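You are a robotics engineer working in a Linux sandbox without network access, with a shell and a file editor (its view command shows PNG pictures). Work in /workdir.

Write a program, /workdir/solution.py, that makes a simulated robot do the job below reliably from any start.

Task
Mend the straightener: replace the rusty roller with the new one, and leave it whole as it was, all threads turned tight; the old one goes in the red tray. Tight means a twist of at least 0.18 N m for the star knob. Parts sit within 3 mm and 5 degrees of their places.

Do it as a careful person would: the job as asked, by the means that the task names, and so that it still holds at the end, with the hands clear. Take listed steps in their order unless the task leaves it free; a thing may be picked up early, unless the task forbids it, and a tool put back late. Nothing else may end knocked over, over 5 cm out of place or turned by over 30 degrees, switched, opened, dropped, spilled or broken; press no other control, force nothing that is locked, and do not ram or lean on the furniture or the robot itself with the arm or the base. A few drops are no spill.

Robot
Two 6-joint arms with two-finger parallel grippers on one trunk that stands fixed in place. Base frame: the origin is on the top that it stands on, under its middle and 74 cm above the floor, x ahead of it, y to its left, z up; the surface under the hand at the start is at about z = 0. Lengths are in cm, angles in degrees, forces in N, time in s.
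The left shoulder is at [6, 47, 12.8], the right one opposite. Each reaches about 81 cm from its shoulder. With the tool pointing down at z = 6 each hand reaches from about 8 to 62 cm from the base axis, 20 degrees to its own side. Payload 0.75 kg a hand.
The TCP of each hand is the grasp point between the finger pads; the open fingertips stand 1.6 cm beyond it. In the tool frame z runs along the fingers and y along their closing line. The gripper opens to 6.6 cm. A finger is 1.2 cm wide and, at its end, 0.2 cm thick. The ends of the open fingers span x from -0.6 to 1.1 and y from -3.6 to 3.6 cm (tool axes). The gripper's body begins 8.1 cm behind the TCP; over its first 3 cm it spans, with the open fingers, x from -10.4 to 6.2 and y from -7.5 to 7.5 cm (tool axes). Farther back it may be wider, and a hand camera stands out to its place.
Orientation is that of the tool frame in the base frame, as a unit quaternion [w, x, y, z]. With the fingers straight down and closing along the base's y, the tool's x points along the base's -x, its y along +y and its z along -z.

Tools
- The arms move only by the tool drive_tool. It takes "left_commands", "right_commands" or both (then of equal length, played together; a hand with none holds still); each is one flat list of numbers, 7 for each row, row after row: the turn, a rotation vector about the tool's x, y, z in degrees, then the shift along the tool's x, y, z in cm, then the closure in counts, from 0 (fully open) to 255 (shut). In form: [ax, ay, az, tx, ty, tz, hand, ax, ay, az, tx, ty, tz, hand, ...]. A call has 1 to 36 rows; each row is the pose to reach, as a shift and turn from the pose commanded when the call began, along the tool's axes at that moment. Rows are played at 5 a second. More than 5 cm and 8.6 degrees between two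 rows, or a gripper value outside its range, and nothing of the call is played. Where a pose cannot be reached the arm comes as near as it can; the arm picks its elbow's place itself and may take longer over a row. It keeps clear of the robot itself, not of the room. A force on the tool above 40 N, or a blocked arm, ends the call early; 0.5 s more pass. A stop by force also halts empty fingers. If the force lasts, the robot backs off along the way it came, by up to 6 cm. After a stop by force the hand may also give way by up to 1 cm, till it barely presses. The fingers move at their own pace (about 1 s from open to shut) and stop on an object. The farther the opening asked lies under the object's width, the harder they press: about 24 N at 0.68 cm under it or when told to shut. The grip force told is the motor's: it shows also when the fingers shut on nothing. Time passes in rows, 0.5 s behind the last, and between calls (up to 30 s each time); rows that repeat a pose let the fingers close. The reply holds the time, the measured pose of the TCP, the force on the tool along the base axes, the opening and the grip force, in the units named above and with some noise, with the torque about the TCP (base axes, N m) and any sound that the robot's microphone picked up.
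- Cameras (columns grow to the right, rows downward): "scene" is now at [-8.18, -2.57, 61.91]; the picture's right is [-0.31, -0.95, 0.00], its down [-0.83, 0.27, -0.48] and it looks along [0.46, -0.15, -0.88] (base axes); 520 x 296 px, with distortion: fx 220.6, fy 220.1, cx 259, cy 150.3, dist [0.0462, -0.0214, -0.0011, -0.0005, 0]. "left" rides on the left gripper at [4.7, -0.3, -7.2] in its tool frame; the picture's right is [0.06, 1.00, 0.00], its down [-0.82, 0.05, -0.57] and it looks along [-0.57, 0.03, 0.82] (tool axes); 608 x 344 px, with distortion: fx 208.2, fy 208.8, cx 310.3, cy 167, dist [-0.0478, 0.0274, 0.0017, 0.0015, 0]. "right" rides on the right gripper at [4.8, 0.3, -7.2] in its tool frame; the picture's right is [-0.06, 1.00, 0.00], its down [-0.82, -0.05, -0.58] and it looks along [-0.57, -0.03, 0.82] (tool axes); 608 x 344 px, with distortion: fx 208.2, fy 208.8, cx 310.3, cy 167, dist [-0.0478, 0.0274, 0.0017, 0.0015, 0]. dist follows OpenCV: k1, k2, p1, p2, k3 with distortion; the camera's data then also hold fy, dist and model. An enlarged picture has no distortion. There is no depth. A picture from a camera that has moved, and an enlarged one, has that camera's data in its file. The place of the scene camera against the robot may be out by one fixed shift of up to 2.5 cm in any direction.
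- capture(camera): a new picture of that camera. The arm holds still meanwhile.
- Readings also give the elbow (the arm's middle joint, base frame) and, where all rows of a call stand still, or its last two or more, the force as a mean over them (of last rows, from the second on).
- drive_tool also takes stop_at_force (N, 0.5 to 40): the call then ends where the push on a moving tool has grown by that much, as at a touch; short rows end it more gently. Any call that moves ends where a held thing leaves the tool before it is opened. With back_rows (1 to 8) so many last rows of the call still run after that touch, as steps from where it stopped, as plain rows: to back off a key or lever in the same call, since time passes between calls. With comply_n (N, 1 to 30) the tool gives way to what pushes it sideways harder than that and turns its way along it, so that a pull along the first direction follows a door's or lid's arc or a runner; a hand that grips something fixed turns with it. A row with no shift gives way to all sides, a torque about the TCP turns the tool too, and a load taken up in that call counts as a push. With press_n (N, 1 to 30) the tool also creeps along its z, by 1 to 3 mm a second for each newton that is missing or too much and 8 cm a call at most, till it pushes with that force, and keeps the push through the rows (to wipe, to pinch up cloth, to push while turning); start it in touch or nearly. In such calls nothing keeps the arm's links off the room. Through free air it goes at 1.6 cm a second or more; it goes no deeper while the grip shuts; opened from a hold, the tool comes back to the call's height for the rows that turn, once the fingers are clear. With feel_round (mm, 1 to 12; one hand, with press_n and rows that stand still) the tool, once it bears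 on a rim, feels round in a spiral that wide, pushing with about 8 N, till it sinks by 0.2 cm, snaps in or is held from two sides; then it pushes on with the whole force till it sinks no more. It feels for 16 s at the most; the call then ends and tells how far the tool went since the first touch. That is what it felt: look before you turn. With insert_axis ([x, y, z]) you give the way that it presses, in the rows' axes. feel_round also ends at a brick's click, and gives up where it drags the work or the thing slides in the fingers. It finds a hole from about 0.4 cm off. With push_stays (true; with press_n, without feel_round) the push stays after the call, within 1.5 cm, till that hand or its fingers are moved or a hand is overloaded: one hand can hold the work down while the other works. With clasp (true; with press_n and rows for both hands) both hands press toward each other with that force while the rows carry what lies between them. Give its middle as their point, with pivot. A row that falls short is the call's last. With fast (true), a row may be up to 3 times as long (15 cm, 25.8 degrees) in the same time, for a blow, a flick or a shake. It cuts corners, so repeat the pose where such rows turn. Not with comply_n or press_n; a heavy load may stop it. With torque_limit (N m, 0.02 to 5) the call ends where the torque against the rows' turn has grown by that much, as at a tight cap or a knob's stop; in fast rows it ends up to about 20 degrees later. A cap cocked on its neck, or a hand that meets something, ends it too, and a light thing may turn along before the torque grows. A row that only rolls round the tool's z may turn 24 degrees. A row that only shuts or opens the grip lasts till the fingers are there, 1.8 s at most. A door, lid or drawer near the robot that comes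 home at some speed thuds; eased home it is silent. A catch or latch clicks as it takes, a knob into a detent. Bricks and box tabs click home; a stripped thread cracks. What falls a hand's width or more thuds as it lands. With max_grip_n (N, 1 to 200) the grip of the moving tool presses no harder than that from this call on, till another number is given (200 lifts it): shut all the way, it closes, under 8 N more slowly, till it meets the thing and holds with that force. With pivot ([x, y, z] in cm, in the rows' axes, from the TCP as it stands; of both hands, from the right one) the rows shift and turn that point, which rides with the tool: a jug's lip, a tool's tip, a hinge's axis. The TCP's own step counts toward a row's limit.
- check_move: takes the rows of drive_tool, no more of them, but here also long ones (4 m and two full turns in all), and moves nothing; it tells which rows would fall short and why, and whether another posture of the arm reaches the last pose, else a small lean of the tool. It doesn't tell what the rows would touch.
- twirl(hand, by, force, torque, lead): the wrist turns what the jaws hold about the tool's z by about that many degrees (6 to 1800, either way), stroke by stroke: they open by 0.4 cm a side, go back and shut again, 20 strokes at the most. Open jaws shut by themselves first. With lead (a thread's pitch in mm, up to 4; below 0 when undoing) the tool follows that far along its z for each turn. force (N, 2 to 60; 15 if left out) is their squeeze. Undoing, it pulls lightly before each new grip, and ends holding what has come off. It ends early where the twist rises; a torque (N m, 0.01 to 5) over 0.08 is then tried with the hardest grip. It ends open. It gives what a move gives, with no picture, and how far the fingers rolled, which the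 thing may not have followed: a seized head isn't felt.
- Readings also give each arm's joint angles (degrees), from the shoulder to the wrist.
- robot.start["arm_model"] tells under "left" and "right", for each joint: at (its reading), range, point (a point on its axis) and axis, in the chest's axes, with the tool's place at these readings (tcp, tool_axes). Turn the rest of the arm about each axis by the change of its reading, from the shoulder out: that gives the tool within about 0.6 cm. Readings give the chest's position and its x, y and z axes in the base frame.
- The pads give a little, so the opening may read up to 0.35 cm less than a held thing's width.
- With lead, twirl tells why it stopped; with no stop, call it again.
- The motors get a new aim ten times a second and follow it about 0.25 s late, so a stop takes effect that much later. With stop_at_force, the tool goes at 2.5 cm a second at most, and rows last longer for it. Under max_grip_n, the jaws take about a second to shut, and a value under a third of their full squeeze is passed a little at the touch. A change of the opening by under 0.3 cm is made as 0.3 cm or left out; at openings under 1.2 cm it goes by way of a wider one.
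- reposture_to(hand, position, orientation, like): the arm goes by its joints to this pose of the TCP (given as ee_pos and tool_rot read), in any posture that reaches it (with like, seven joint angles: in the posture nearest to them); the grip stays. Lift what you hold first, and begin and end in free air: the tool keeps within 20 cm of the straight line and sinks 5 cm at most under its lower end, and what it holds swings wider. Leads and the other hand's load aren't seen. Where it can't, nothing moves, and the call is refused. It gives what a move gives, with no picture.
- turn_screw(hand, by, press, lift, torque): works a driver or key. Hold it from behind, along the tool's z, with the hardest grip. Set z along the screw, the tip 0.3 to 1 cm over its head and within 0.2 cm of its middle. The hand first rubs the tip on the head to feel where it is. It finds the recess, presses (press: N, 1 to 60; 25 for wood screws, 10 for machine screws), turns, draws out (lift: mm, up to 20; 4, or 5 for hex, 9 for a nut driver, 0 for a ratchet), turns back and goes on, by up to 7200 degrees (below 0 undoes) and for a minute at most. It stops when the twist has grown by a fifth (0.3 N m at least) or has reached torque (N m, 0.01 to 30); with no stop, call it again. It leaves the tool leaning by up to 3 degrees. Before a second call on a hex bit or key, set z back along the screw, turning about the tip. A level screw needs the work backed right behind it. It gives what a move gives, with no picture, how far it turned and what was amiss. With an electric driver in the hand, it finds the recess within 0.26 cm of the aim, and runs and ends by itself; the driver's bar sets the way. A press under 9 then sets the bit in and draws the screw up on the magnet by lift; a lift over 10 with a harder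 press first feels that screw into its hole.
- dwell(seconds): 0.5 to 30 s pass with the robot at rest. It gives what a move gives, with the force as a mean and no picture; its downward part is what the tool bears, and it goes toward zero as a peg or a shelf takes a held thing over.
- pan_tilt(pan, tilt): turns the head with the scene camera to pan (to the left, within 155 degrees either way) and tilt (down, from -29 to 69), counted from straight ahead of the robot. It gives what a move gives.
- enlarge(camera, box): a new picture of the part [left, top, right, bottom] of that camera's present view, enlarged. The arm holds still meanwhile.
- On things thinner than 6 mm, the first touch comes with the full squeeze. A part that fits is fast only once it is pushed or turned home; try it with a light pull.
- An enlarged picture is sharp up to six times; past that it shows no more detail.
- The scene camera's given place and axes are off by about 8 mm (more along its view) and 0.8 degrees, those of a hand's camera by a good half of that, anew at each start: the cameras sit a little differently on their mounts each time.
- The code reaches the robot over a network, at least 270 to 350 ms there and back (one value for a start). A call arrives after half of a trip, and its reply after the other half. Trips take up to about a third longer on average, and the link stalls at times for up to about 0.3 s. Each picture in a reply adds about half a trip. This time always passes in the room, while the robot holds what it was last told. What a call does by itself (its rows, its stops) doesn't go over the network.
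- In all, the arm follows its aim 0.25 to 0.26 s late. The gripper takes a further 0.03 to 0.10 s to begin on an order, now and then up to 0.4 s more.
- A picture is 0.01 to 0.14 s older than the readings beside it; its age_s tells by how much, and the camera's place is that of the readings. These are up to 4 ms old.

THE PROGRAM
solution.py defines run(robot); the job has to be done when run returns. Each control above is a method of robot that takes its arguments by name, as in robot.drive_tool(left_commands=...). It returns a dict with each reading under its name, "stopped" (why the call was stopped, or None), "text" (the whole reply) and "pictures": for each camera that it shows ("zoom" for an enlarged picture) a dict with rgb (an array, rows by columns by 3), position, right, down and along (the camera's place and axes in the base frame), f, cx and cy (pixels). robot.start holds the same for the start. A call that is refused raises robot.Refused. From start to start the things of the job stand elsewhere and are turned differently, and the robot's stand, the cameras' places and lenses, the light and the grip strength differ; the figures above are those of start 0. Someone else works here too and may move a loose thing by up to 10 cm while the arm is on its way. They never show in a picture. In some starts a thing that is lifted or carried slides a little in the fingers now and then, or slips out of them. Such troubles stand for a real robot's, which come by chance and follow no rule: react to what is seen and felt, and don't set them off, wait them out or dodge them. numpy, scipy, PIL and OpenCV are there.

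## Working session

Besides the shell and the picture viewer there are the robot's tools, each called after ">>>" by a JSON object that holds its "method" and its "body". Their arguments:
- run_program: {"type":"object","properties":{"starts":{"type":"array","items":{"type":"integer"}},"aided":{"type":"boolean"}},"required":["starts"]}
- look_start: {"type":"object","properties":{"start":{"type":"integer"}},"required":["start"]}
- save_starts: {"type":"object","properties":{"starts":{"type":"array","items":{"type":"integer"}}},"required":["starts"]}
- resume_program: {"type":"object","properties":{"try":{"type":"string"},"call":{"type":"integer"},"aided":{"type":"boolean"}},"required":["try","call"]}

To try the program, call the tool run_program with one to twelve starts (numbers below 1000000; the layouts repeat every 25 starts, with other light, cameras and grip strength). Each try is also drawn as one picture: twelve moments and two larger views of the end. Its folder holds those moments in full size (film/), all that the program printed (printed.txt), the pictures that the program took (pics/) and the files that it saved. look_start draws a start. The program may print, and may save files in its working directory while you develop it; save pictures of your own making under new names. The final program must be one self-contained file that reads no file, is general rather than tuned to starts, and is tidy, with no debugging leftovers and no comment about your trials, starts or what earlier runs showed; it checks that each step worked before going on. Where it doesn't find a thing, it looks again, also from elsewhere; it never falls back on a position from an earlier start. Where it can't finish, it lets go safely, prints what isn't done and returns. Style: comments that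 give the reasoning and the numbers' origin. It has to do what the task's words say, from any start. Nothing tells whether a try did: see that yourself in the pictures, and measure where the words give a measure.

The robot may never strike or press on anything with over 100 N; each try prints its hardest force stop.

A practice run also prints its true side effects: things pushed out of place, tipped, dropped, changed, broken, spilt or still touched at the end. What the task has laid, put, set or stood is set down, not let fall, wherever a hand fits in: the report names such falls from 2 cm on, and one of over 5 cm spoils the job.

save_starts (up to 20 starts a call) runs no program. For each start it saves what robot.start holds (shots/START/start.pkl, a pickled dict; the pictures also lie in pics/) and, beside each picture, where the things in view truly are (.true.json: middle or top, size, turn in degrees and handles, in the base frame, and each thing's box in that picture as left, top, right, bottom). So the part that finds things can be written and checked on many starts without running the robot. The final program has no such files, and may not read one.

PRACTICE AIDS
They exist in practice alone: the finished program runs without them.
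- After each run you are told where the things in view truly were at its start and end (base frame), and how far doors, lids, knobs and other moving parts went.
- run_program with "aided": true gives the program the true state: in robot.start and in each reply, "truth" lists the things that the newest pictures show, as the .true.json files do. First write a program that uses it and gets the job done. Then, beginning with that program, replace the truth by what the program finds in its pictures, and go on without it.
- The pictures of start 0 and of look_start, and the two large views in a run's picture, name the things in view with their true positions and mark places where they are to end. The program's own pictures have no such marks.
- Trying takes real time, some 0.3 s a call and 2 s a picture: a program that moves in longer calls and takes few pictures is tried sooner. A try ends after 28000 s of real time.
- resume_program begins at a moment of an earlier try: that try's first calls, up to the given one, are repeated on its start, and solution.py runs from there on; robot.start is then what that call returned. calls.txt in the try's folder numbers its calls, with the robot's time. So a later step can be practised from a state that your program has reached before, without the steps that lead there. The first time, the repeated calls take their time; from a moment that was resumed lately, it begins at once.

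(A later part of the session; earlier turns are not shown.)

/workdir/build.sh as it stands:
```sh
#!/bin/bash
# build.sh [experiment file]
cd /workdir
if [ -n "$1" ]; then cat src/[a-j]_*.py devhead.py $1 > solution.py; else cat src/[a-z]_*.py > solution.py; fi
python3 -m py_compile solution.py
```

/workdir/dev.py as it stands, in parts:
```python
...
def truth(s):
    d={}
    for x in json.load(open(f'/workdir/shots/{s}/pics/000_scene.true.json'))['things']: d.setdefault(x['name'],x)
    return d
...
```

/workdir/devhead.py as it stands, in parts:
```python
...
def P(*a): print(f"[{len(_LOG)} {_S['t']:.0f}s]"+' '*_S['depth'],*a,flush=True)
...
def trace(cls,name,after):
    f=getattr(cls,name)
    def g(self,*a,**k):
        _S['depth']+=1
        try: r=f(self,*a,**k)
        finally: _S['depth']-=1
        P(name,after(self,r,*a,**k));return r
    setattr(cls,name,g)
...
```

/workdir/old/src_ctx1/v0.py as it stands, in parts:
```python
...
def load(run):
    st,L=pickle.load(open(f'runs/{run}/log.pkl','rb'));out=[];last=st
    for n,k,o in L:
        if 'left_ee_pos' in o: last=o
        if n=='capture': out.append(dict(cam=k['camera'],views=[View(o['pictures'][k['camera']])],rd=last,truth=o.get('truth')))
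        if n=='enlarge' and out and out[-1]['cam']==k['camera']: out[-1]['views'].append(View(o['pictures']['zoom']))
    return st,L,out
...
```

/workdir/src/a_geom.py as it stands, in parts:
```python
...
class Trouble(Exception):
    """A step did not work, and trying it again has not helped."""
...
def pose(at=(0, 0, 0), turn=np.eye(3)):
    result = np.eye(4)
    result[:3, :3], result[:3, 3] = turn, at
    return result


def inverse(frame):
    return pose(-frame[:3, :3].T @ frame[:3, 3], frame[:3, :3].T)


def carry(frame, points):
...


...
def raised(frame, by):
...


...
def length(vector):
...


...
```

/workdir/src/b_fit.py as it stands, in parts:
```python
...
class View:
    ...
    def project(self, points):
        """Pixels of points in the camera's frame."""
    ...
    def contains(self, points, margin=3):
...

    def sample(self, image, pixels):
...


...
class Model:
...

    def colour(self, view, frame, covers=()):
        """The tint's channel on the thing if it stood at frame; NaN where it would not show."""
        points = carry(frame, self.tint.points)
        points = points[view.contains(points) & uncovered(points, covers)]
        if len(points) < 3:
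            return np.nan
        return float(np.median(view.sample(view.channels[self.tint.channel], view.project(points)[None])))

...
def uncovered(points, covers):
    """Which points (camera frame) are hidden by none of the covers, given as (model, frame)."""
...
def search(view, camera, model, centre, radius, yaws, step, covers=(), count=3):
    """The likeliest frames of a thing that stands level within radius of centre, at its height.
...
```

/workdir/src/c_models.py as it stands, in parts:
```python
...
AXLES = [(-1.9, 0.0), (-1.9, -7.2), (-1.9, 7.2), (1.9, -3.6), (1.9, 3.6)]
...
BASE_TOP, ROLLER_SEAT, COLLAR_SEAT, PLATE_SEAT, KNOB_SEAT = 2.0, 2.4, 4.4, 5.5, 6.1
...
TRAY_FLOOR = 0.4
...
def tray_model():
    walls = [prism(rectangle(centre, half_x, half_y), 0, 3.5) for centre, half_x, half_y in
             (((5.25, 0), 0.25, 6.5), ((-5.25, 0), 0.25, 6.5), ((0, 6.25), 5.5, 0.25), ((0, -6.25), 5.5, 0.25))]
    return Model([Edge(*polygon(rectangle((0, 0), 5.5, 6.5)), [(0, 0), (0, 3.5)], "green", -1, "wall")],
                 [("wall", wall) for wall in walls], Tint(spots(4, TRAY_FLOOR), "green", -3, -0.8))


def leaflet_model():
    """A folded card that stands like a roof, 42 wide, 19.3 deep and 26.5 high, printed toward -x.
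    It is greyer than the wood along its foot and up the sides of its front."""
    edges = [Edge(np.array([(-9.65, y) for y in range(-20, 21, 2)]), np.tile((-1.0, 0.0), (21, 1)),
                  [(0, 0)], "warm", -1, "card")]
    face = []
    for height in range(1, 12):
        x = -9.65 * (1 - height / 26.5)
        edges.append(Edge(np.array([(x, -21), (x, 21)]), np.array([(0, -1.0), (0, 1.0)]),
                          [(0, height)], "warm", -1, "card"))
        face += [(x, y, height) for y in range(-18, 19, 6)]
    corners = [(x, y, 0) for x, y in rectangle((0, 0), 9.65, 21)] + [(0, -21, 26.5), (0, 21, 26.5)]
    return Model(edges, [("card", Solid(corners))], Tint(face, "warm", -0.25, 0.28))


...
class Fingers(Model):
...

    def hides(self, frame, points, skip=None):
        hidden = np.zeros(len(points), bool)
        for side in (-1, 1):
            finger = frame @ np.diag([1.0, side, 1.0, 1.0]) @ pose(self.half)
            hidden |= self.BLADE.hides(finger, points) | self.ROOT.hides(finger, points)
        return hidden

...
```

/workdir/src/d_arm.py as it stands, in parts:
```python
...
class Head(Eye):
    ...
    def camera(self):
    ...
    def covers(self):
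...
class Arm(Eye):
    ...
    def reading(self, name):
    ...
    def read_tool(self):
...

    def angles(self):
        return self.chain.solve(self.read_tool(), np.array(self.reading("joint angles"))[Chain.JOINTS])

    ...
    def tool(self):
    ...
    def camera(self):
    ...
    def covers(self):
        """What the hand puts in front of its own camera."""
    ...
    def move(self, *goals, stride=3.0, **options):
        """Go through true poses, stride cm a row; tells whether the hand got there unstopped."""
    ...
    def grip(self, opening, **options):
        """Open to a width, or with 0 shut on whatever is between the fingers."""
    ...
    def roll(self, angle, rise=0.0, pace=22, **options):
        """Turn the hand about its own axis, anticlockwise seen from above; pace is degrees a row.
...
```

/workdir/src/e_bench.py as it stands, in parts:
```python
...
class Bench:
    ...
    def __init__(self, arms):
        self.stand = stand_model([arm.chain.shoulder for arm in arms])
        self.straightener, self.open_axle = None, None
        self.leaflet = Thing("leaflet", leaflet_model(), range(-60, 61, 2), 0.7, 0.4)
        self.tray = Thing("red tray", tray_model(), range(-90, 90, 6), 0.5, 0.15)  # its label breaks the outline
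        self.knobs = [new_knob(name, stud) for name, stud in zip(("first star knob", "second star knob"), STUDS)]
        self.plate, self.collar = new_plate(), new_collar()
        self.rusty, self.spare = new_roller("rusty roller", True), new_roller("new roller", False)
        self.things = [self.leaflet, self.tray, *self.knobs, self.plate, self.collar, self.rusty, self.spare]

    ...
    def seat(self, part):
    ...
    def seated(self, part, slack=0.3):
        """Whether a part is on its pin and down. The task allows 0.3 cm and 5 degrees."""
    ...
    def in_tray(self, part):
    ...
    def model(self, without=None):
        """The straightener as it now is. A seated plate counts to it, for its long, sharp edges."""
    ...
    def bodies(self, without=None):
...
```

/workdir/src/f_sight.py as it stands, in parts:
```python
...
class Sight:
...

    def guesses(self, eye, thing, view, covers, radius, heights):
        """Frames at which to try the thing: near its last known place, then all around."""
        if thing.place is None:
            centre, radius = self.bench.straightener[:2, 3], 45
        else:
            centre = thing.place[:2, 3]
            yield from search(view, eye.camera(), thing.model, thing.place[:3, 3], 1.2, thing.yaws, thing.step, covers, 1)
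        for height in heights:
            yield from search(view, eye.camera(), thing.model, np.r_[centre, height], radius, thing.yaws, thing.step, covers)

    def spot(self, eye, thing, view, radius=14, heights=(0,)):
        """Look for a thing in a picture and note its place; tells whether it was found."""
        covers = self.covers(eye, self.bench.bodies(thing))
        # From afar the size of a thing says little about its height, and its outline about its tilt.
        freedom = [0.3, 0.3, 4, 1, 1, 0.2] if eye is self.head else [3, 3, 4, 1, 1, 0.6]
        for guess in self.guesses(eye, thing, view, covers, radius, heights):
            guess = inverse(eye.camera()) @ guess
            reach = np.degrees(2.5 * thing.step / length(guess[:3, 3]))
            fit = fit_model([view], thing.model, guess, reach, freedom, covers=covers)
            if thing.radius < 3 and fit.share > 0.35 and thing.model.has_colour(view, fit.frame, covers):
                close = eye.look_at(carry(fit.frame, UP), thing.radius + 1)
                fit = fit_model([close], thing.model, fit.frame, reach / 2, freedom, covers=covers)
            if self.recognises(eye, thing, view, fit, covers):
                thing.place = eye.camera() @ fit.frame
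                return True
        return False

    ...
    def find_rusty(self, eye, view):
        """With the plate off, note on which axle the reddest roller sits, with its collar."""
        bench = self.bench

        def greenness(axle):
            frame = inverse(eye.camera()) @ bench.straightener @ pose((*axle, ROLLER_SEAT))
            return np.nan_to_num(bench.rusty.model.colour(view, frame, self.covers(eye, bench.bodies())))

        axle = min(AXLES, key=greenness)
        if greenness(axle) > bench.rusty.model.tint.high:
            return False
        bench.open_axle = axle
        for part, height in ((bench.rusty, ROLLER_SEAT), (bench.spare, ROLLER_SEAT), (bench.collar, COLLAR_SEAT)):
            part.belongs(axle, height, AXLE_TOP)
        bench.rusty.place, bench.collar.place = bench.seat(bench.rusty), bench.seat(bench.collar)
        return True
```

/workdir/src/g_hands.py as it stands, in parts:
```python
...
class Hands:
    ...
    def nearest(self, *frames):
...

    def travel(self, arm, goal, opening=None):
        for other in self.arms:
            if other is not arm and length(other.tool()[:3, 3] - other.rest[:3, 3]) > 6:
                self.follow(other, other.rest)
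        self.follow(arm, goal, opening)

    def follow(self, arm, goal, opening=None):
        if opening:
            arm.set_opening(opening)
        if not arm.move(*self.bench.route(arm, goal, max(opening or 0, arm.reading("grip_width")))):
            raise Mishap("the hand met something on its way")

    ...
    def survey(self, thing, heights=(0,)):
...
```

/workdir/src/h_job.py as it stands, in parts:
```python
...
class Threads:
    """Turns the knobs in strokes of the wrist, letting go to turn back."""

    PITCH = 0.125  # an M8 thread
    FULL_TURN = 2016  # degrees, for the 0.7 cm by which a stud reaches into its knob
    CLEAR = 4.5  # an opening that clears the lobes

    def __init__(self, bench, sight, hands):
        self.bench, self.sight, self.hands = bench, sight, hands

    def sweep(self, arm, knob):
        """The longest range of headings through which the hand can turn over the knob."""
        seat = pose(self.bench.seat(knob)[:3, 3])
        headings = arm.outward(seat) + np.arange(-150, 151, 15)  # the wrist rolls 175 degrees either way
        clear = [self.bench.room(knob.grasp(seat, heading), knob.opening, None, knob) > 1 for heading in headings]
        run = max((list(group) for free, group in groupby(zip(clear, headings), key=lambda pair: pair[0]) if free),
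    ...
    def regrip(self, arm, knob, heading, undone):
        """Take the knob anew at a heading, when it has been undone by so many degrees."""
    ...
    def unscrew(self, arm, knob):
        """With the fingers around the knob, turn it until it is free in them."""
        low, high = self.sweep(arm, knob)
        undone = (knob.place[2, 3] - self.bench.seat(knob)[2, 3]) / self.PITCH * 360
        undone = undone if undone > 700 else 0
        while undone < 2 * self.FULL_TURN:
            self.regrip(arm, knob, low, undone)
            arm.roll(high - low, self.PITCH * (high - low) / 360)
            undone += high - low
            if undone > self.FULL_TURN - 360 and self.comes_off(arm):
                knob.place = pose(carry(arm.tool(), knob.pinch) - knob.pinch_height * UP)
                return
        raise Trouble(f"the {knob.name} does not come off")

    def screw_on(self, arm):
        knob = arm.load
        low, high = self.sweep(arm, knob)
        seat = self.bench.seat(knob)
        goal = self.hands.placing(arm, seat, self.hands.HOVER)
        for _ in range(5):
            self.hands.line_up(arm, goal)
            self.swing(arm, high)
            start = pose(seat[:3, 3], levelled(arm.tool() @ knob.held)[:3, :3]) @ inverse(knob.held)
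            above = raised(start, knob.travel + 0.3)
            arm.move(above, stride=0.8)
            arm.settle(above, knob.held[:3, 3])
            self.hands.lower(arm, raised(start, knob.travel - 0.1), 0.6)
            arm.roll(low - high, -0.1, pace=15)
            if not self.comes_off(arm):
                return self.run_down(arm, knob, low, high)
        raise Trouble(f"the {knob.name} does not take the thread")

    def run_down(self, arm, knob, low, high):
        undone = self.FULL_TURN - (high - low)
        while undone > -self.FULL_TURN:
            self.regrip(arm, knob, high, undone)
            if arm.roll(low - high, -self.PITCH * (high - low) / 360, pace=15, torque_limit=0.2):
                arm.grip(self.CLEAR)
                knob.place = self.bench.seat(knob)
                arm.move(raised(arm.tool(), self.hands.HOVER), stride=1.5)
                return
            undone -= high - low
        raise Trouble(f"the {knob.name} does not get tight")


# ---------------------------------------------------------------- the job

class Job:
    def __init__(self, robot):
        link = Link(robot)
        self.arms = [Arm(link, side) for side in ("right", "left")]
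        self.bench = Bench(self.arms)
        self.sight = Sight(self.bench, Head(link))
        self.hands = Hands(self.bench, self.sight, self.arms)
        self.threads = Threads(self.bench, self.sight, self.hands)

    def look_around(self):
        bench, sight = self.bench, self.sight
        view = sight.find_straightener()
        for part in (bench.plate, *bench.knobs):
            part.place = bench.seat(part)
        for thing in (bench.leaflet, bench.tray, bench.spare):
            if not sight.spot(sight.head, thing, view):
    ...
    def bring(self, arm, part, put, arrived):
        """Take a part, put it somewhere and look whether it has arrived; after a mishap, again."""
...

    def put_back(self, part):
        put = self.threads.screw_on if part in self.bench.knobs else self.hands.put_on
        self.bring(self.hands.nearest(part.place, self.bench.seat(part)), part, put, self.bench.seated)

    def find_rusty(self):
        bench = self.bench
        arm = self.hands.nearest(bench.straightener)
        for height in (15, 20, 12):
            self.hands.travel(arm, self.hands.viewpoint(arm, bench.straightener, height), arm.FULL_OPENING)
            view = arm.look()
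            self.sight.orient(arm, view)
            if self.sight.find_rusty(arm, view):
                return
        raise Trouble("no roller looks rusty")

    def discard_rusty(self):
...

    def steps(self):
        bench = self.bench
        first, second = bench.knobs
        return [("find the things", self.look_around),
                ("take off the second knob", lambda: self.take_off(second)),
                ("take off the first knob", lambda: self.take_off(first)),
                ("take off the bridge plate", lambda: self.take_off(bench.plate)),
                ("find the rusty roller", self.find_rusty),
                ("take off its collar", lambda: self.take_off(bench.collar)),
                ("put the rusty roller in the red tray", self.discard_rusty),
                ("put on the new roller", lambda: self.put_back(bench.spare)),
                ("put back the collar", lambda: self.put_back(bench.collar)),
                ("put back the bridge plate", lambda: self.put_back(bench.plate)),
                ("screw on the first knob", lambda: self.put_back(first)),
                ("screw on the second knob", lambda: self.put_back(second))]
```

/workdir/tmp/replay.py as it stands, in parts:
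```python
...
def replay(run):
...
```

View /workdir/tmp/a.png

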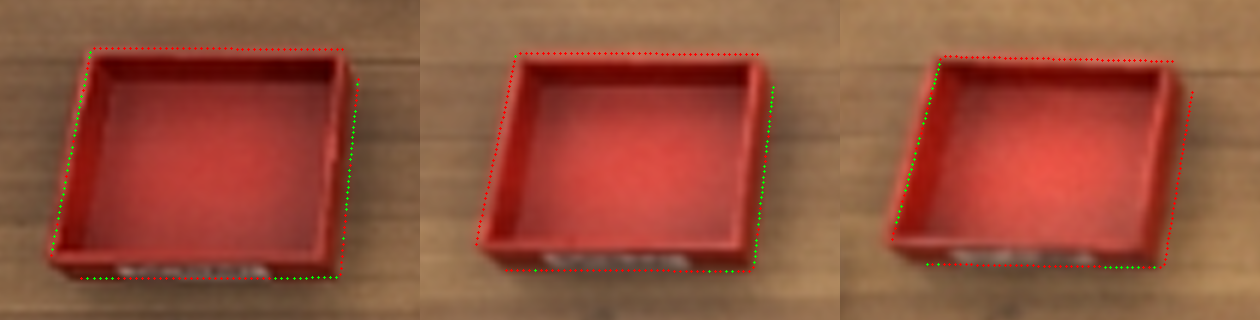

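```bash
cd /workdir; python3 - <<'E'
def sub(f,old,new):
    s=open(f).read();assert s.count(old)==1,(f,old,s.count(old));open(f,'w').write(s.replace(old,new))
s=open('src/b_fit.py').read()
old=s[s.index("    def colour(self"):s.index("    def hides(self, frame, points, skip=None):\n        hidden = np.zeros")]
sub('src/b_fit.py',old,'''    def colour_share(self, view, frame, covers=()):
        """The share of the tint's points that have the right colour if the thing stands at frame."""
        points = carry(frame, self.tint.points)
        points = points[view.contains(points) & uncovered(points, covers)]
        if len(points) < 3:
            return 0.0
        values = view.sample(view.channels[self.tint.channel], view.project(points)[None])
        return np.mean((self.tint.low < values) & (values < self.tint.high))

    def has_colour(self, view, frame, covers=()):
        return self.colour_share(view, frame, covers) > 0.65

''')
sub('src/c_models.py','"green", -3, -0.8))','"green", -3, -1.0))')
sub('src/c_models.py','"warm", -0.25, 0.28))','"warm", -0.2, 0.31))')
s=open('src/f_sight.py').read()
old=s[s.index("    def guesses(self"):s.index("    def spot(self")]
sub('src/f_sight.py',old,'''    def guesses(self, eye, thing, view, covers, radius, heights):
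        """Frames at which to try the thing: near its last known place, then all around. A wide
        search is repeated around each hit, where other edges of the thing may be on the skyline."""
        def near(centre, radius, count):
            return search(view, eye.camera(), thing.model, centre, radius, thing.yaws, thing.step, covers, count)

        if thing.place is None:
            centre, radius = self.bench.straightener[:2, 3], 45
        else:
            centre = thing.place[:2, 3]
            yield from near(thing.place[:3, 3], 1.2, 1)
        for height in heights:
            for rough in near(np.r_[centre, height], radius, 3):
                yield from near(rough[:3, 3], 6 * thing.step, 1)

''')
s=open('src/f_sight.py').read()
old=s[s.index("        def greenness(axle):"):s.index("        bench.open_axle = axle")]
sub('src/f_sight.py',old,'''        def rust(axle):
            frame = inverse(eye.camera()) @ bench.straightener @ pose((*axle, ROLLER_SEAT))
            return bench.rusty.model.colour_share(view, frame, self.covers(eye, bench.bodies()))

        axle = max(AXLES, key=rust)
        if rust(axle) < 0.65:
            return False
''')
sub('src/f_sight.py','note on which axle the reddest roller sits','note on which axle the rusty roller sits')
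sub('src/e_bench.py','0.5, 0.15)  # its label breaks the outline','0.5, 0.2)  # its label breaks the outline')

s=open('src/h_job.py').read()
old=s[s.index("    def run_down(self"):s.index("# ---------------------------------------------------------------- the job")]
sub('src/h_job.py',old,'''    def run_down(self, arm, knob, low, high):
        """Turn the knob, which has been on its thread for a stroke at most, until it is tight."""
        undone, frictions = self.FULL_TURN - (high - low), []
        while undone > -self.FULL_TURN:
            self.regrip(arm, knob, high, undone)
            if not arm.roll(low - high, -self.PITCH * (high - low) / 360, pace=15, torque_limit=0.1):
                undone -= high - low
                frictions.append(arm.twist())
            elif self.tighten(arm, knob, high, undone, max(frictions, default=0.15)):
                return
        raise Trouble(f"the {knob.name} does not get tight")

    def tighten(self, arm, knob, heading, undone, friction):
        """Turn on in steps of 3 degrees, about 0.07 N m each, until the wrist gives enough twist
        beyond its own friction. The pads hold best at some point within a lobe's 60 degrees."""
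        self.regrip(arm, knob, heading, undone)
        for _ in range(25):
            arm.roll(-3)
            if arm.twist() - friction > self.TWIST:
                self.tight.add(knob)
                arm.grip(self.CLEAR)
                arm.move(raised(arm.tool(), self.hands.HOVER), stride=1.5)
                return True
        return False

    def fastened(self, knob):
        return knob in self.tight and self.bench.seated(knob)


''')
sub('src/h_job.py','''    CLEAR = 4.5  # an opening that clears the lobes
''','''    CLEAR = 4.5  # an opening that clears the lobes
    TWIST = 0.28  # N m: the task's 0.18, and 0.1 for the noise of the reading
''')
sub('src/h_job.py','''        self.bench, self.sight, self.hands = bench, sight, hands

    def sweep''','''        self.bench, self.sight, self.hands = bench, sight, hands
        self.tight = set()

    def sweep''')
sub('src/h_job.py','''        low, high = self.sweep(arm, knob)
        undone = (knob''','''        self.tight.discard(knob)
        low, high = self.sweep(arm, knob)
        undone = (knob''')
sub('src/h_job.py','''            arm.roll(low - high, -0.1, pace=15)
''','''            arm.roll(low - high, -0.1, pace=15, torque_limit=0.15)
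''')
s=open('src/h_job.py').read()
old=s[s.index("    def put_back(self"):s.index("    def find_rusty(self")]
sub('src/h_job.py',old,'''    def put_back(self, part):
        self.bring(self.hands.nearest(part.place, self.bench.seat(part)), part, self.hands.put_on, self.bench.seated)

    def fasten(self, knob):
        self.bring(self.hands.nearest(self.bench.seat(knob)), knob, self.threads.screw_on, self.threads.fastened)

''')
sub('src/h_job.py','''lambda: self.put_back(first)),''','''lambda: self.fasten(first)),''')
sub('src/h_job.py','''lambda: self.put_back(second))]''','''lambda: self.fasten(second)),
                ("see that the rusty roller is still in the tray", self.check_tray)]''')
sub('src/h_job.py','''    def steps(self):''','''    def check_tray(self):
        bench = self.bench
        self.hands.withdraw()
        self.hands.survey(bench.tray)
        self.hands.survey(bench.rusty, (TRAY_FLOOR, 0))
        if not bench.in_tray(bench.rusty):
            self.discard_rusty()

    def steps(self):''')
sub('src/d_arm.py','''    def angles(self):''','''    def twist(self):
        """The torque with which the wrist turns clockwise, seen from above; its friction included."""
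        return -float(self.read_tool()[:3, 2] @ self.reading("wrist_torque"))

    def angles(self):''')
s=open('src/g_hands.py').read()
old=s[s.index("    def travel(self"):s.index("    def follow(self")]
sub('src/g_hands.py',old,'''    def withdraw(self, but=None):
        for arm in self.arms:
            if arm is not but and length(arm.tool()[:3, 3] - arm.rest[:3, 3]) > 6:
                self.follow(arm, arm.rest)

    def travel(self, arm, goal, opening=None):
        self.withdraw(but=arm)
        self.follow(arm, goal, opening)

''')
E
cat >> devhead.py <<'E'
_ST=[]
def _snap(cls,name):
    f=getattr(cls,name)
    def g(self,eye,*a,**k):
        b=self.bench;ref=lambda x: ('thing',x.name) if isinstance(x,Thing) else ('view',[i for i,(n,kw,o) in enumerate(_LOG) if any(p['rgb'] is x.rgb for p in o.get('pictures',{}).values())][-1]) if isinstance(x,View) else x
        st=dict(f=name,k=len(_LOG),eye=eye.name,a=[ref(x) for x in a],kw=k,M=b.straightener,open=b.open_axle,things={t.name:{q:v for q,v in t.__dict__.items() if q in('place','seat','travel','held')} for t in b.things},
                e={q:v for q,v in eye.__dict__.items() if q in('mount','error_turn','error_shift','given','correction')},load=getattr(eye,'load',None) and eye.load.name)
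        _ST.append(st);st['r']=f(self,eye,*a,**k);return st['r']
    setattr(cls,name,g)
for _n in('orient','spot','inspect','find_rusty'): _snap(Sight,_n)
def _dump(robot):
    _pk.dump((robot.start,_LOG),open('log.pkl','wb'));_pk.dump(_ST,open('states.pkl','wb'))
trace(Threads,'tighten',lambda s,r,arm,k,h,u,f:f"{r} undone {u} friction {f:.2f}")
E
cat > e.py <<'E'

def run(robot):
    job=Job(robot)
    try:
        for name,f in job.steps():
            P('=====',name);f()
        P('ALL DONE')
    except Exception:
        P(_tb.format_exc())
    _dump(robot)
    print('.'*3000)
E
./build.sh e.py
cat > tmp/s3.py <<'E'
exec(open('/workdir/tmp/replay.py').read())
runs=[f'012_start{n}' for n in range(25,37)]+['011_start4','011_start13','011_start6']
for run in runs[int(sys.argv[1])::2]:
    start,log=pickle.load(open(f'runs/{run}/log.pkl','rb'));n=int(run.split('start')[1])%25;t=truth(n)
    class R:
        def __init__(s): s.start=start;s.z=0
        def pan_tilt(s,**k): return log[0][2]
        def capture(s,**k): return log[1][2]
        def enlarge(s,**k):
            s.z+=1
            return log[2][2] if s.z==1 else dict(pictures=dict(zoom=log[1][2]['pictures']['scene']))
    job=Job(R());job.look_around();b=job.bench;D=pose((14,t['bridge plate']['centre'][1],0))@inverse(b.straightener)
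    print(run,[((D@th.place)[:2,3]-t[key].get("centre",t[key].get("top"))[:2]).round(1).tolist() for th,key in((b.leaflet,'leaflet'),(b.tray,'red tray'),(b.spare,'new roller'))],job.sight.head.link.robot.z)
E
python3 tmp/s3.py 0 > tmp/o1.txt 2>&1 & python3 tmp/s3.py 1 > tmp/o2.txt 2>&1; wait; cat tmp/o1.txt tmp/o2.txt
```

```text
012_start25 [[-0.1, 0.0], [0.8, 0.1], [0.0, -0.0]] 2
012_start27 [[-0.0, 0.3], [0.4, 0.2], [0.1, -0.0]] 2
012_start29 [[-0.3, 0.2], [0.1, -0.1], [-0.1, -0.2]] 2
012_start31 [[-0.4, 0.8], [0.3, 0.2], [-0.1, 0.1]] 2
012_start33 [[-0.5, 1.1], [0.2, 0.2], [-0.2, 0.0]] 2
012_start35 [[-0.1, 0.1], [0.2, 0.2], [0.0, 0.1]] 2
011_start4 [[-0.0, 0.4], [0.2, -0.2], [-0.2, -0.1]] 2
011_start6 [[-0.6, 1.0], [-0.1, 0.6], [-0.2, 0.2]] 2
012_start26 [[-0.2, 0.0], [0.1, -0.2], [-0.1, -0.1]] 2
012_start28 [[-0.4, 0.1], [-0.0, 0.2], [-0.2, -0.3]] 2
012_start30 [[-0.4, 0.2], [0.1, 0.3], [-0.1, -0.1]] 2
012_start32 [[0.0, 0.2], [0.2, 0.2], [0.0, -0.0]] 2
012_start34 [[-0.1, 0.1], [0.3, 0.2], [0.0, -0.0]] 2
012_start36 [[0.0, 0.2], [0.2, 0.2], [0.1, 0.1]] 2
011_start13 [[-0.0, 0.2], [0.2, -0.2], [-0.1, 0.0]] 2
```

```bash
cd /workdir; python3 - <<'E'
def sub(f,old,new):
    s=open(f).read();assert s.count(old)==1,(f,old,s.count(old));open(f,'w').write(s.replace(old,new))
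sub('src/h_job.py','''        undone, frictions = self.FULL_TURN - (high - low), []
        while undone > -self.FULL_TURN:
            self.regrip(arm, knob, high, undone)
            if not arm.roll(low - high, -self.PITCH * (high - low) / 360, pace=15, torque_limit=0.1):
                undone -= high - low
                frictions.append(arm.twist())
            elif self.tighten(arm, knob, high, undone, max(frictions, default=0.15)):
''','''        frictions = []
        for undone in np.arange(self.FULL_TURN - (high - low), -self.FULL_TURN, low - high):
            self.regrip(arm, knob, high, undone)
            if not arm.roll(low - high, -self.PITCH * (high - low) / 360, pace=15, torque_limit=0.1):
                frictions.append(arm.twist())
            elif self.tighten(arm, knob, high, undone, np.median(frictions or 0.15)):
''')
E
./build.sh e.py
```

```text
(no output)
```

>>> {"method": "run_program", "body": {"starts": [37,39,40,41,42,43,44,45,46,47,48,49], "aided": true}}

```text
start 37: the program ran to its end; ended at 626 s after 359 calls; force stops 0; side effects: str bridge is still touched; picture: runs/013_start37/film.png
truly, at the start (base frame, cm): roller middle [12.1, 2.2, 3.4], turned -90.0 degrees; new roller middle [22.8, -5.8, 1.0], turned -111.0 degrees; roller middle [12.1, -12.2, 3.4], turned -90.0 degrees; bridge plate middle [14.1, -5.0, 6.8], turned -90.0 degrees; star knob middle [15.9, 7.5, 7.1], turned -90.0 degrees; star knob middle [15.9, -17.5, 7.1], turned -90.0 degrees; rusty roller middle [12.1, -5.0, 3.4], turned -90.0 degrees; red tray top [15.0, 26.0, 0.4], turned -90.0 degrees; leaflet middle [41.6, -8.1, 13.3], turned -100.0 degrees; red tray middle [15.0, 26.0, 1.8], turned -90.0 degrees
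truly, at the end (base frame, cm): roller middle [12.1, 2.2, 3.4], turned -90.0 degrees; brass collar middle [12.1, 2.2, 4.9], turned -90.0 degrees; roller middle [15.9, -1.4, 3.4], turned -90.0 degrees; new roller middle [12.1, -5.0, 3.4], turned 160.0 degrees; brass collar middle [12.1, -5.0, 4.9], turned -83.0 degrees; roller middle [15.9, -8.6, 3.4], turned -90.0 degrees; brass collar middle [15.9, -8.6, 4.9], turned -90.0 degrees; roller middle [12.1, -12.2, 3.4], turned -90.0 degrees; brass collar middle [12.1, -12.2, 4.9], turned -90.0 degrees; bridge plate middle [14.5, -5.3, 9.1], turned -90.0 degrees; star knob middle [24.2, 7.6, 1.1], turned -31.0 degrees; star knob middle [16.6, -28.4, 1.1], turned 41.0 degrees; rusty roller middle [15.9, 27.0, 1.4], turned -29.0 degrees; red tray top [15.2, 26.0, 0.4], turned -90.0 degrees; leaflet middle [41.6, -8.1, 13.3], turned -100.0 degrees; red tray middle [15.2, 26.0, 1.8], turned -90.0 degrees
............................................................................................................................................................................................................................................................................................................................................................................................................................................................................................................................................................................................................................................................................................................................................................................................................................................................................................................................................................................................................................................................................................................................................................................................................................................................................................................................................................................................................................................................................................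.......................................................................................................................................................................................................................................................................................................................................................................................................................................................................................................................................................................................................................................................................................................................................................................................................................................................................................................................................................................................................................................................................................................

start 39: the program ran to its end; ended at 919 s after 471 calls; force stops 0; side effects: none; picture: runs/013_start39/film.png
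truly, at the start (base frame, cm): roller middle [12.1, -2.8, 3.4], turned -90.0 degrees; new roller middle [-1.4, -13.8, 1.0], turned 25.0 degrees; roller middle [12.1, -17.2, 3.4], turned -90.0 degrees; bridge plate middle [14.1, -10.0, 6.8], turned -90.0 degrees; star knob middle [15.9, 2.5, 7.1], turned -90.0 degrees; star knob middle [15.9, -22.5, 7.1], turned -90.0 degrees; rusty roller middle [12.1, -10.0, 3.4], turned -90.0 degrees; red tray top [15.0, 21.0, 0.4], turned -90.0 degrees; leaflet middle [44.0, -7.7, 13.3], turned -96.0 degrees; red tray middle [15.0, 21.0, 1.8], turned -90.0 degrees
truly, at the end (base frame, cm): roller middle [12.1, -2.8, 3.4], turned -90.0 degrees; brass collar middle [12.1, -2.8, 4.9], turned -90.0 degrees; new roller middle [12.1, -10.0, 3.4], turned -65.0 degrees; roller middle [12.1, -17.2, 3.4], turned -90.0 degrees; bridge plate middle [14.1, -10.0, 6.8], turned -90.0 degrees; star knob middle [15.9, 2.5, 7.1], turned -22.0 degrees; star knob middle [15.9, -22.5, 7.1], turned -30.0 degrees; rusty roller middle [15.2, 21.7, 1.4], turned 1.0 degrees; red tray top [15.1, 21.2, 0.4], turned -90.0 degrees; red tray middle [15.1, 21.2, 1.8], turned -90.0 degrees; leaflet middle [44.0, -7.7, 13.3], turned -96.0 degrees
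................................................................................................................................................................................................................................................................................................................................................................................................................................................................................................................................................................................................................................................................................................................................................................................................................................................................................................................................................................................................................................................................................................................................................................................................................................................................................................................................................................................................................................................................................................................................................................................................................................................................................................................................................................................................................................................................................................................................................................................................................................................................................................................................................................................................................................................................................................................................................................................................................................................................................................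...................................................................................................

start 40: the program ran to its end; ended at 946 s after 463 calls; force stops 0; side effects: none; picture: runs/013_start40/film.png
truly, at the start (base frame, cm): roller middle [12.1, -2.8, 3.4], turned -90.0 degrees; new roller middle [23.4, -24.3, 1.0], turned 174.0 degrees; roller middle [12.1, -17.2, 3.4], turned -90.0 degrees; bridge plate middle [14.1, -10.0, 6.8], turned -90.0 degrees; star knob middle [15.9, 2.5, 7.1], turned -90.0 degrees; star knob middle [15.9, -22.5, 7.1], turned -90.0 degrees; rusty roller middle [12.1, -10.0, 3.4], turned -90.0 degrees; red tray top [15.0, 21.0, 0.4], turned -90.0 degrees; red tray middle [15.0, 21.0, 1.8], turned -90.0 degrees; leaflet middle [41.3, 1.2, 13.3], turned -101.0 degrees
truly, at the end (base frame, cm): roller middle [12.1, -2.8, 3.4], turned -90.0 degrees; new roller middle [12.1, -10.0, 3.4], turned 83.0 degrees; roller middle [12.1, -17.2, 3.4], turned -90.0 degrees; bridge plate middle [14.1, -10.0, 6.8], turned -90.0 degrees; star knob middle [15.9, 2.5, 7.1], turned -29.0 degrees; star knob middle [15.9, -22.5, 7.1], turned -40.0 degrees; rusty roller middle [15.2, 21.7, 1.4], turned 1.0 degrees; red tray top [15.1, 21.1, 0.4], turned -90.0 degrees; red tray middle [15.1, 21.1, 1.8], turned -90.0 degrees
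................................................................................................................................................................................................................................................................................................................................................................................................................................................................................................................................................................................................................................................................................................................................................................................................................................................................................................................................................................................................................................................................................................................................................................................................................................................................................................................................................................................................................................................................................................................................................................................................................................................................................................................................................................................................................................................................................................................................................................................................................................................................................................................................................................................................................................................................................................................................................................................................................................................................................................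...................................................................................................

start 41: the program ran to its end; ended at 887 s after 443 calls; force stops 0; side effects: none; picture: runs/013_start41/film.png
truly, at the start (base frame, cm): roller middle [12.1, -2.8, 3.4], turned -90.0 degrees; new roller middle [1.8, -12.2, 1.0], turned 80.0 degrees; roller middle [12.1, -17.2, 3.4], turned -90.0 degrees; bridge plate middle [14.1, -10.0, 6.8], turned -90.0 degrees; star knob middle [15.9, 2.5, 7.1], turned -90.0 degrees; star knob middle [15.9, -22.5, 7.1], turned -90.0 degrees; rusty roller middle [12.1, -10.0, 3.4], turned -90.0 degrees; red tray top [15.0, 21.0, 0.4], turned -90.0 degrees; red tray middle [15.0, 21.0, 1.8], turned -90.0 degrees; leaflet middle [37.2, -2.9, 13.3], turned -92.0 degrees
truly, at the end (base frame, cm): roller middle [12.1, -2.8, 3.4], turned -90.0 degrees; new roller middle [12.1, -10.0, 3.4], turned 107.0 degrees; roller middle [12.1, -17.2, 3.4], turned -90.0 degrees; bridge plate middle [14.1, -10.0, 6.8], turned -90.0 degrees; star knob middle [15.9, 2.5, 7.1], turned -13.0 degrees; star knob middle [15.9, -22.5, 7.1], turned -37.0 degrees; rusty roller middle [14.8, 20.8, 1.4], turned 13.0 degrees; red tray top [15.0, 21.0, 0.4], turned -90.0 degrees; red tray middle [15.0, 21.0, 1.8], turned -90.0 degrees
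................................................................................................................................................................................................................................................................................................................................................................................................................................................................................................................................................................................................................................................................................................................................................................................................................................................................................................................................................................................................................................................................................................................................................................................................................................................................................................................................................................................................................................................................................................................................................................................................................................................................................................................................................................................................................................................................................................................................................................................................................................................................................................................................................................................................................................................................................................................................................................................................................................................................................................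...................................................................................................

start 42: the program ran to its end; ended at 879 s after 423 calls; force stops 0; side effects: none; picture: runs/013_start42/film.png
truly, at the start (base frame, cm): roller middle [12.1, -2.8, 3.4], turned -90.0 degrees; new roller middle [21.6, -28.4, 1.0], turned -57.0 degrees; roller middle [12.1, -17.2, 3.4], turned -90.0 degrees; bridge plate middle [14.1, -10.0, 6.8], turned -90.0 degrees; star knob middle [15.9, 2.5, 7.1], turned -90.0 degrees; star knob middle [15.9, -22.5, 7.1], turned -90.0 degrees; rusty roller middle [12.1, -10.0, 3.4], turned -90.0 degrees; red tray top [15.0, 21.0, 0.4], turned -90.0 degrees; red tray middle [15.0, 21.0, 1.8], turned -90.0 degrees; leaflet middle [35.4, -1.4, 13.3], turned -90.0 degrees
truly, at the end (base frame, cm): roller middle [12.1, -2.8, 3.4], turned -90.0 degrees; new roller middle [12.1, -10.0, 3.4], turned 33.0 degrees; roller middle [12.1, -17.2, 3.4], turned -90.0 degrees; bridge plate middle [14.1, -10.0, 6.8], turned -90.0 degrees; star knob middle [15.9, 2.5, 7.1], turned -19.0 degrees; star knob middle [15.9, -22.5, 7.1], turned -25.0 degrees; rusty roller middle [15.0, 21.3, 1.4], turned 0.0 degrees; red tray top [15.1, 21.0, 0.4], turned -90.0 degrees; red tray middle [15.1, 21.0, 1.8], turned -90.0 degrees
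................................................................................................................................................................................................................................................................................................................................................................................................................................................................................................................................................................................................................................................................................................................................................................................................................................................................................................................................................................................................................................................................................................................................................................................................................................................................................................................................................................................................................................................................................................................................................................................................................................................................................................................................................................................................................................................................................................................................................................................................................................................................................................................................................................................................................................................................................................................................................................................................................................................................................................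...................................................................................................

start 43: the program ran to its end; ended at 434 s after 231 calls; force stops 0; side effects: none; picture: runs/013_start43/film.png
truly, at the start (base frame, cm): roller middle [12.1, -2.8, 3.4], turned -90.0 degrees; new roller middle [25.3, -19.1, 1.0], turned -164.0 degrees; roller middle [12.1, -17.2, 3.4], turned -90.0 degrees; bridge plate middle [14.1, -10.0, 6.8], turned -90.0 degrees; star knob middle [15.9, 2.5, 7.1], turned -90.0 degrees; star knob middle [15.9, -22.5, 7.1], turned -90.0 degrees; rusty roller middle [12.1, -10.0, 3.4], turned -90.0 degrees; red tray top [15.0, 21.0, 0.4], turned -90.0 degrees; leaflet middle [43.2, -18.4, 13.3], turned -81.0 degrees; red tray middle [15.0, 21.0, 1.8], turned -90.0 degrees
truly, at the end (base frame, cm): roller middle [12.1, -2.8, 3.4], turned -90.0 degrees; brass collar middle [12.1, -2.8, 4.9], turned -90.0 degrees; roller middle [15.9, -6.4, 3.4], turned -90.0 degrees; brass collar middle [15.9, -6.4, 4.9], turned -91.0 degrees; brass collar middle [12.1, -10.0, 4.9], turned -90.0 degrees; roller middle [15.9, -13.6, 3.4], turned -90.0 degrees; brass collar middle [15.9, -13.6, 4.9], turned -90.0 degrees; roller middle [12.1, -17.2, 3.4], turned -90.0 degrees; brass collar middle [12.1, -17.2, 4.9], turned -90.0 degrees; bridge plate middle [24.4, -13.5, 1.4], turned -110.0 degrees; star knob middle [24.6, 4.2, 1.1], turned -20.0 degrees; star knob middle [24.3, -27.9, 1.1], turned 7.0 degrees; rusty roller middle [12.1, -10.0, 3.4], turned -90.0 degrees; red tray top [15.0, 21.0, 0.4], turned -90.0 degrees; leaflet middle [43.2, -18.4, 13.3], turned -81.0 degrees; red tray middle [15.0, 21.0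, 1.8], turned -90.0 degrees
...................................................................................................................................................................................................................................................................................................................................................................................................................................................................................................................................................................................................................................................................................................................................................................................................................................................................................................................................................................................................................................................................................................................................................................................................................................................................................................................................................................................................................................................................................................................................................................................................................................................................................................................................................................................................................................................................................................................................................................................................................................................................................................................................................................................................................................................................................................................................................................................................................................................................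................................................................................................................................

start 44: the program ran to its end; ended at 957 s after 466 calls; force stops 0; side effects: none; picture: runs/013_start44/film.png
truly, at the start (base frame, cm): roller middle [12.1, -2.8, 3.4], turned -90.0 degrees; new roller middle [1.3, -24.2, 1.0], turned 125.0 degrees; roller middle [12.1, -17.2, 3.4], turned -90.0 degrees; bridge plate middle [14.1, -10.0, 6.8], turned -90.0 degrees; star knob middle [15.9, 2.5, 7.1], turned -90.0 degrees; star knob middle [15.9, -22.5, 7.1], turned -90.0 degrees; rusty roller middle [12.1, -10.0, 3.4], turned -90.0 degrees; red tray top [15.0, 21.0, 0.4], turned -90.0 degrees; leaflet middle [38.8, -5.3, 13.3], turned -96.0 degrees
truly, at the end (base frame, cm): roller middle [12.1, -2.8, 3.4], turned -90.0 degrees; brass collar middle [12.1, -2.8, 4.9], turned -90.0 degrees; new roller middle [12.1, -10.0, 3.4], turned 110.0 degrees; roller middle [12.1, -17.2, 3.4], turned -90.0 degrees; bridge plate middle [14.1, -10.0, 6.8], turned -90.0 degrees; star knob middle [15.9, 2.5, 7.1], turned -23.0 degrees; star knob middle [15.9, -22.5, 7.1], turned -31.0 degrees; rusty roller middle [15.2, 21.0, 1.4], turned 1.0 degrees; red tray top [15.1, 20.7, 0.4], turned -90.0 degrees; red tray middle [15.1, 20.7, 1.8], turned -90.0 degrees; leaflet middle [38.8, -5.3, 13.3], turned -96.0 degrees
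................................................................................................................................................................................................................................................................................................................................................................................................................................................................................................................................................................................................................................................................................................................................................................................................................................................................................................................................................................................................................................................................................................................................................................................................................................................................................................................................................................................................................................................................................................................................................................................................................................................................................................................................................................................................................................................................................................................................................................................................................................................................................................................................................................................................................................................................................................................................................................................................................................................................................................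...................................................................................................

start 45: the program ran to its end; ended at 987 s after 479 calls; force stops 1, the hardest at 43 N; side effects: none; picture: runs/013_start45/film.png
truly, at the start (base frame, cm): roller middle [12.1, 2.2, 3.4], turned -90.0 degrees; new roller middle [1.3, -11.2, 1.0], turned -4.0 degrees; roller middle [12.1, -12.2, 3.4], turned -90.0 degrees; bridge plate middle [14.1, -5.0, 6.8], turned -90.0 degrees; star knob middle [15.9, 7.5, 7.1], turned -90.0 degrees; star knob middle [15.9, -17.5, 7.1], turned -90.0 degrees; rusty roller middle [12.1, -5.0, 3.4], turned -90.0 degrees; red tray top [15.0, 26.0, 0.4], turned -90.0 degrees; leaflet middle [36.0, -7.7, 13.3], turned -95.0 degrees; red tray middle [15.0, 26.0, 1.8], turned -90.0 degrees
truly, at the end (base frame, cm): roller middle [12.1, 2.2, 3.4], turned -90.0 degrees; roller middle [15.9, -1.4, 3.4], turned -90.0 degrees; new roller middle [12.1, -5.0, 3.4], turned -154.0 degrees; roller middle [15.9, -8.6, 3.4], turned -90.0 degrees; roller middle [12.1, -12.2, 3.4], turned -90.0 degrees; bridge plate middle [14.1, -5.0, 6.8], turned -90.0 degrees; star knob middle [15.9, 7.5, 7.1], turned -9.0 degrees; star knob middle [15.9, -17.5, 7.1], turned -25.0 degrees; rusty roller middle [15.8, 26.5, 1.4], turned -2.0 degrees; red tray top [15.1, 25.9, 0.4], turned -90.0 degrees; red tray middle [15.1, 25.9, 1.8], turned -90.0 degrees; leaflet middle [37.8, -8.7, 13.3], turned -90.0 degrees
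................................................................................................................................................................................................................................................................................................................................................................................................................................................................................................................................................................................................................................................................................................................................................................................................................................................................................................................................................................................................................................................................................................................................................................................................................................................................................................................................................................................................................................................................................................................................................................................................................................................................................................................................................................................................................................................................................................................................................................................................................................................................................................................................................................................................................................................................................................................................................................................................................................................................................................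...................................................................................................

start 46: the program ran to its end; ended at 910 s after 459 calls; force stops 0; side effects: none; picture: runs/013_start46/film.png
truly, at the start (base frame, cm): roller middle [12.1, -2.8, 3.4], turned -90.0 degrees; roller middle [15.9, -6.4, 3.4], turned -90.0 degrees; new roller middle [-3.9, -35.2, 1.0], turned -165.0 degrees; roller middle [15.9, -13.6, 3.4], turned -90.0 degrees; roller middle [12.1, -17.2, 3.4], turned -90.0 degrees; bridge plate middle [14.1, -10.0, 6.8], turned -90.0 degrees; star knob middle [15.9, 2.5, 7.1], turned -90.0 degrees; star knob middle [15.9, -22.5, 7.1], turned -90.0 degrees; rusty roller middle [12.1, -10.0, 3.4], turned -90.0 degrees; red tray top [15.0, 21.0, 0.4], turned -90.0 degrees; red tray middle [15.0, 21.0, 1.8], turned -90.0 degrees
truly, at the end (base frame, cm): roller middle [12.1, -2.8, 3.4], turned -90.0 degrees; new roller middle [12.1, -10.0, 3.4], turned -180.0 degrees; roller middle [12.1, -17.2, 3.4], turned -90.0 degrees; bridge plate middle [14.1, -10.0, 6.8], turned -90.0 degrees; star knob middle [15.9, 2.5, 7.1], turned -46.0 degrees; star knob middle [15.9, -22.5, 7.1], turned -30.0 degrees; rusty roller middle [14.4, 21.1, 1.4], turned 1.0 degrees; red tray top [15.0, 21.1, 0.4], turned -90.0 degrees; red tray middle [15.0, 21.1, 1.8], turned -90.0 degrees
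................................................................................................................................................................................................................................................................................................................................................................................................................................................................................................................................................................................................................................................................................................................................................................................................................................................................................................................................................................................................................................................................................................................................................................................................................................................................................................................................................................................................................................................................................................................................................................................................................................................................................................................................................................................................................................................................................................................................................................................................................................................................................................................................................................................................................................................................................................................................................................................................................................................................................................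...................................................................................................

start 47: the program ran to its end; ended at 888 s after 457 calls; force stops 0; side effects: none; picture: runs/013_start47/film.png
truly, at the start (base frame, cm): roller middle [12.1, 2.2, 3.4], turned -90.0 degrees; new roller middle [22.9, -8.8, 1.0], turned -51.0 degrees; roller middle [12.1, -12.2, 3.4], turned -90.0 degrees; bridge plate middle [14.1, -5.0, 6.8], turned -90.0 degrees; star knob middle [15.9, 7.5, 7.1], turned -90.0 degrees; star knob middle [15.9, -17.5, 7.1], turned -90.0 degrees; rusty roller middle [12.1, -5.0, 3.4], turned -90.0 degrees; red tray top [15.0, 26.0, 0.4], turned -90.0 degrees; leaflet middle [37.4, -1.4, 13.3], turned -91.0 degrees; red tray middle [15.0, 26.0, 1.8], turned -90.0 degrees
truly, at the end (base frame, cm): roller middle [12.1, 2.2, 3.4], turned -90.0 degrees; new roller middle [12.1, -5.0, 3.4], turned -100.0 degrees; roller middle [12.1, -12.2, 3.4], turned -90.0 degrees; bridge plate middle [14.1, -5.0, 6.8], turned -90.0 degrees; star knob middle [15.9, 7.5, 7.1], turned -21.0 degrees; star knob middle [15.9, -17.5, 7.1], turned -28.0 degrees; rusty roller middle [15.6, 26.2, 1.4], turned 0.0 degrees; red tray top [15.0, 25.9, 0.4], turned -90.0 degrees; red tray middle [15.0, 25.9, 1.8], turned -90.0 degrees
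................................................................................................................................................................................................................................................................................................................................................................................................................................................................................................................................................................................................................................................................................................................................................................................................................................................................................................................................................................................................................................................................................................................................................................................................................................................................................................................................................................................................................................................................................................................................................................................................................................................................................................................................................................................................................................................................................................................................................................................................................................................................................................................................................................................................................................................................................................................................................................................................................................................................................................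...................................................................................................

start 48: the program ran to its end; ended at 343 s after 171 calls; force stops 0; side effects: none; picture: runs/013_start48/film.png
truly, at the start (base frame, cm): roller middle [12.1, -2.8, 3.4], turned -90.0 degrees; new roller middle [1.0, -22.5, 1.0], turned -63.0 degrees; roller middle [12.1, -17.2, 3.4], turned -90.0 degrees; bridge plate middle [14.1, -10.0, 6.8], turned -90.0 degrees; star knob middle [15.9, 2.5, 7.1], turned -90.0 degrees; star knob middle [15.9, -22.5, 7.1], turned -90.0 degrees; rusty roller middle [12.1, -10.0, 3.4], turned -90.0 degrees; red tray top [15.0, 21.0, 0.4], turned -90.0 degrees; red tray middle [15.0, 21.0, 1.8], turned -90.0 degrees; leaflet middle [42.9, -11.0, 13.3], turned -103.0 degrees
truly, at the end (base frame, cm): roller middle [12.1, -2.8, 3.4], turned -90.0 degrees; brass collar middle [12.1, -2.8, 4.9], turned -90.0 degrees; roller middle [15.9, -6.4, 3.4], turned -90.0 degrees; brass collar middle [15.9, -6.4, 4.9], turned -90.0 degrees; new roller middle [1.0, -22.5, 1.0], turned -63.0 degrees; brass collar middle [12.1, -10.0, 4.9], turned -90.0 degrees; roller middle [15.9, -13.6, 3.4], turned -90.0 degrees; brass collar middle [15.9, -13.6, 4.9], turned -90.0 degrees; roller middle [12.1, -17.2, 3.4], turned -90.0 degrees; brass collar middle [12.1, -17.2, 4.9], turned -90.0 degrees; bridge plate middle [25.8, -41.8, 1.3], turned -64.0 degrees; star knob middle [23.9, 4.3, 1.1], turned -32.0 degrees; star knob middle [23.6, -21.9, 1.1], turned 156.0 degrees; rusty roller middle [12.1, -10.0, 3.4], turned -90.0 degrees; red tray top [15.0, 21.0, 0.4], turned -90.0 degrees; leaflet middle [42.9, -11.0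, 13.3], turned -103.0 degrees
.................................................................................................................................................................................................................................................................................................................................................................................................................................................................................................................................................................................................................................................................................................................................................................................................................................................................................................................................................................................................................................................................................................................................................................................................................................................................................................................................................................................................................................................................................................................................................................................................................................................................................................................................................................................................................................................................................................................................................................................................................................................................................................................................................................................................................................................................................................................................................................................................................................................................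..................................................................................................................................

start 49: the program ran to its end; ended at 938 s after 477 calls; force stops 0; side effects: none; picture: runs/013_start49/film.png
truly, at the start (base frame, cm): roller middle [12.1, 2.2, 3.4], turned -90.0 degrees; new roller middle [26.2, -11.0, 1.0], turned 97.0 degrees; roller middle [12.1, -12.2, 3.4], turned -90.0 degrees; bridge plate middle [14.1, -5.0, 6.8], turned -90.0 degrees; star knob middle [15.9, 7.5, 7.1], turned -90.0 degrees; star knob middle [15.9, -17.5, 7.1], turned -90.0 degrees; rusty roller middle [12.1, -5.0, 3.4], turned -90.0 degrees; red tray top [15.0, 26.0, 0.4], turned -90.0 degrees; leaflet middle [43.9, -10.4, 13.3], turned -81.0 degrees; red tray middle [15.0, 26.0, 1.8], turned -90.0 degrees
truly, at the end (base frame, cm): roller middle [12.1, 2.2, 3.4], turned -90.0 degrees; new roller middle [12.1, -5.0, 3.4], turned 113.0 degrees; roller middle [12.1, -12.2, 3.4], turned -90.0 degrees; bridge plate middle [14.1, -5.0, 6.8], turned -90.0 degrees; star knob middle [15.9, 7.5, 7.1], turned -34.0 degrees; star knob middle [15.9, -17.5, 7.1], turned 93.0 degrees; rusty roller middle [15.2, 26.4, 1.4], turned -28.0 degrees; red tray top [15.0, 26.0, 0.4], turned -90.0 degrees; red tray middle [15.0, 26.0, 1.8], turned -90.0 degrees; leaflet middle [43.9, -10.4, 13.3], turned -81.0 degrees
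................................................................................................................................................................................................................................................................................................................................................................................................................................................................................................................................................................................................................................................................................................................................................................................................................................................................................................................................................................................................................................................................................................................................................................................................................................................................................................................................................................................................................................................................................................................................................................................................................................................................................................................................................................................................................................................................................................................................................................................................................................................................................................................................................................................................................................................................................................................................................................................................................................................................................................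...................................................................................................
```

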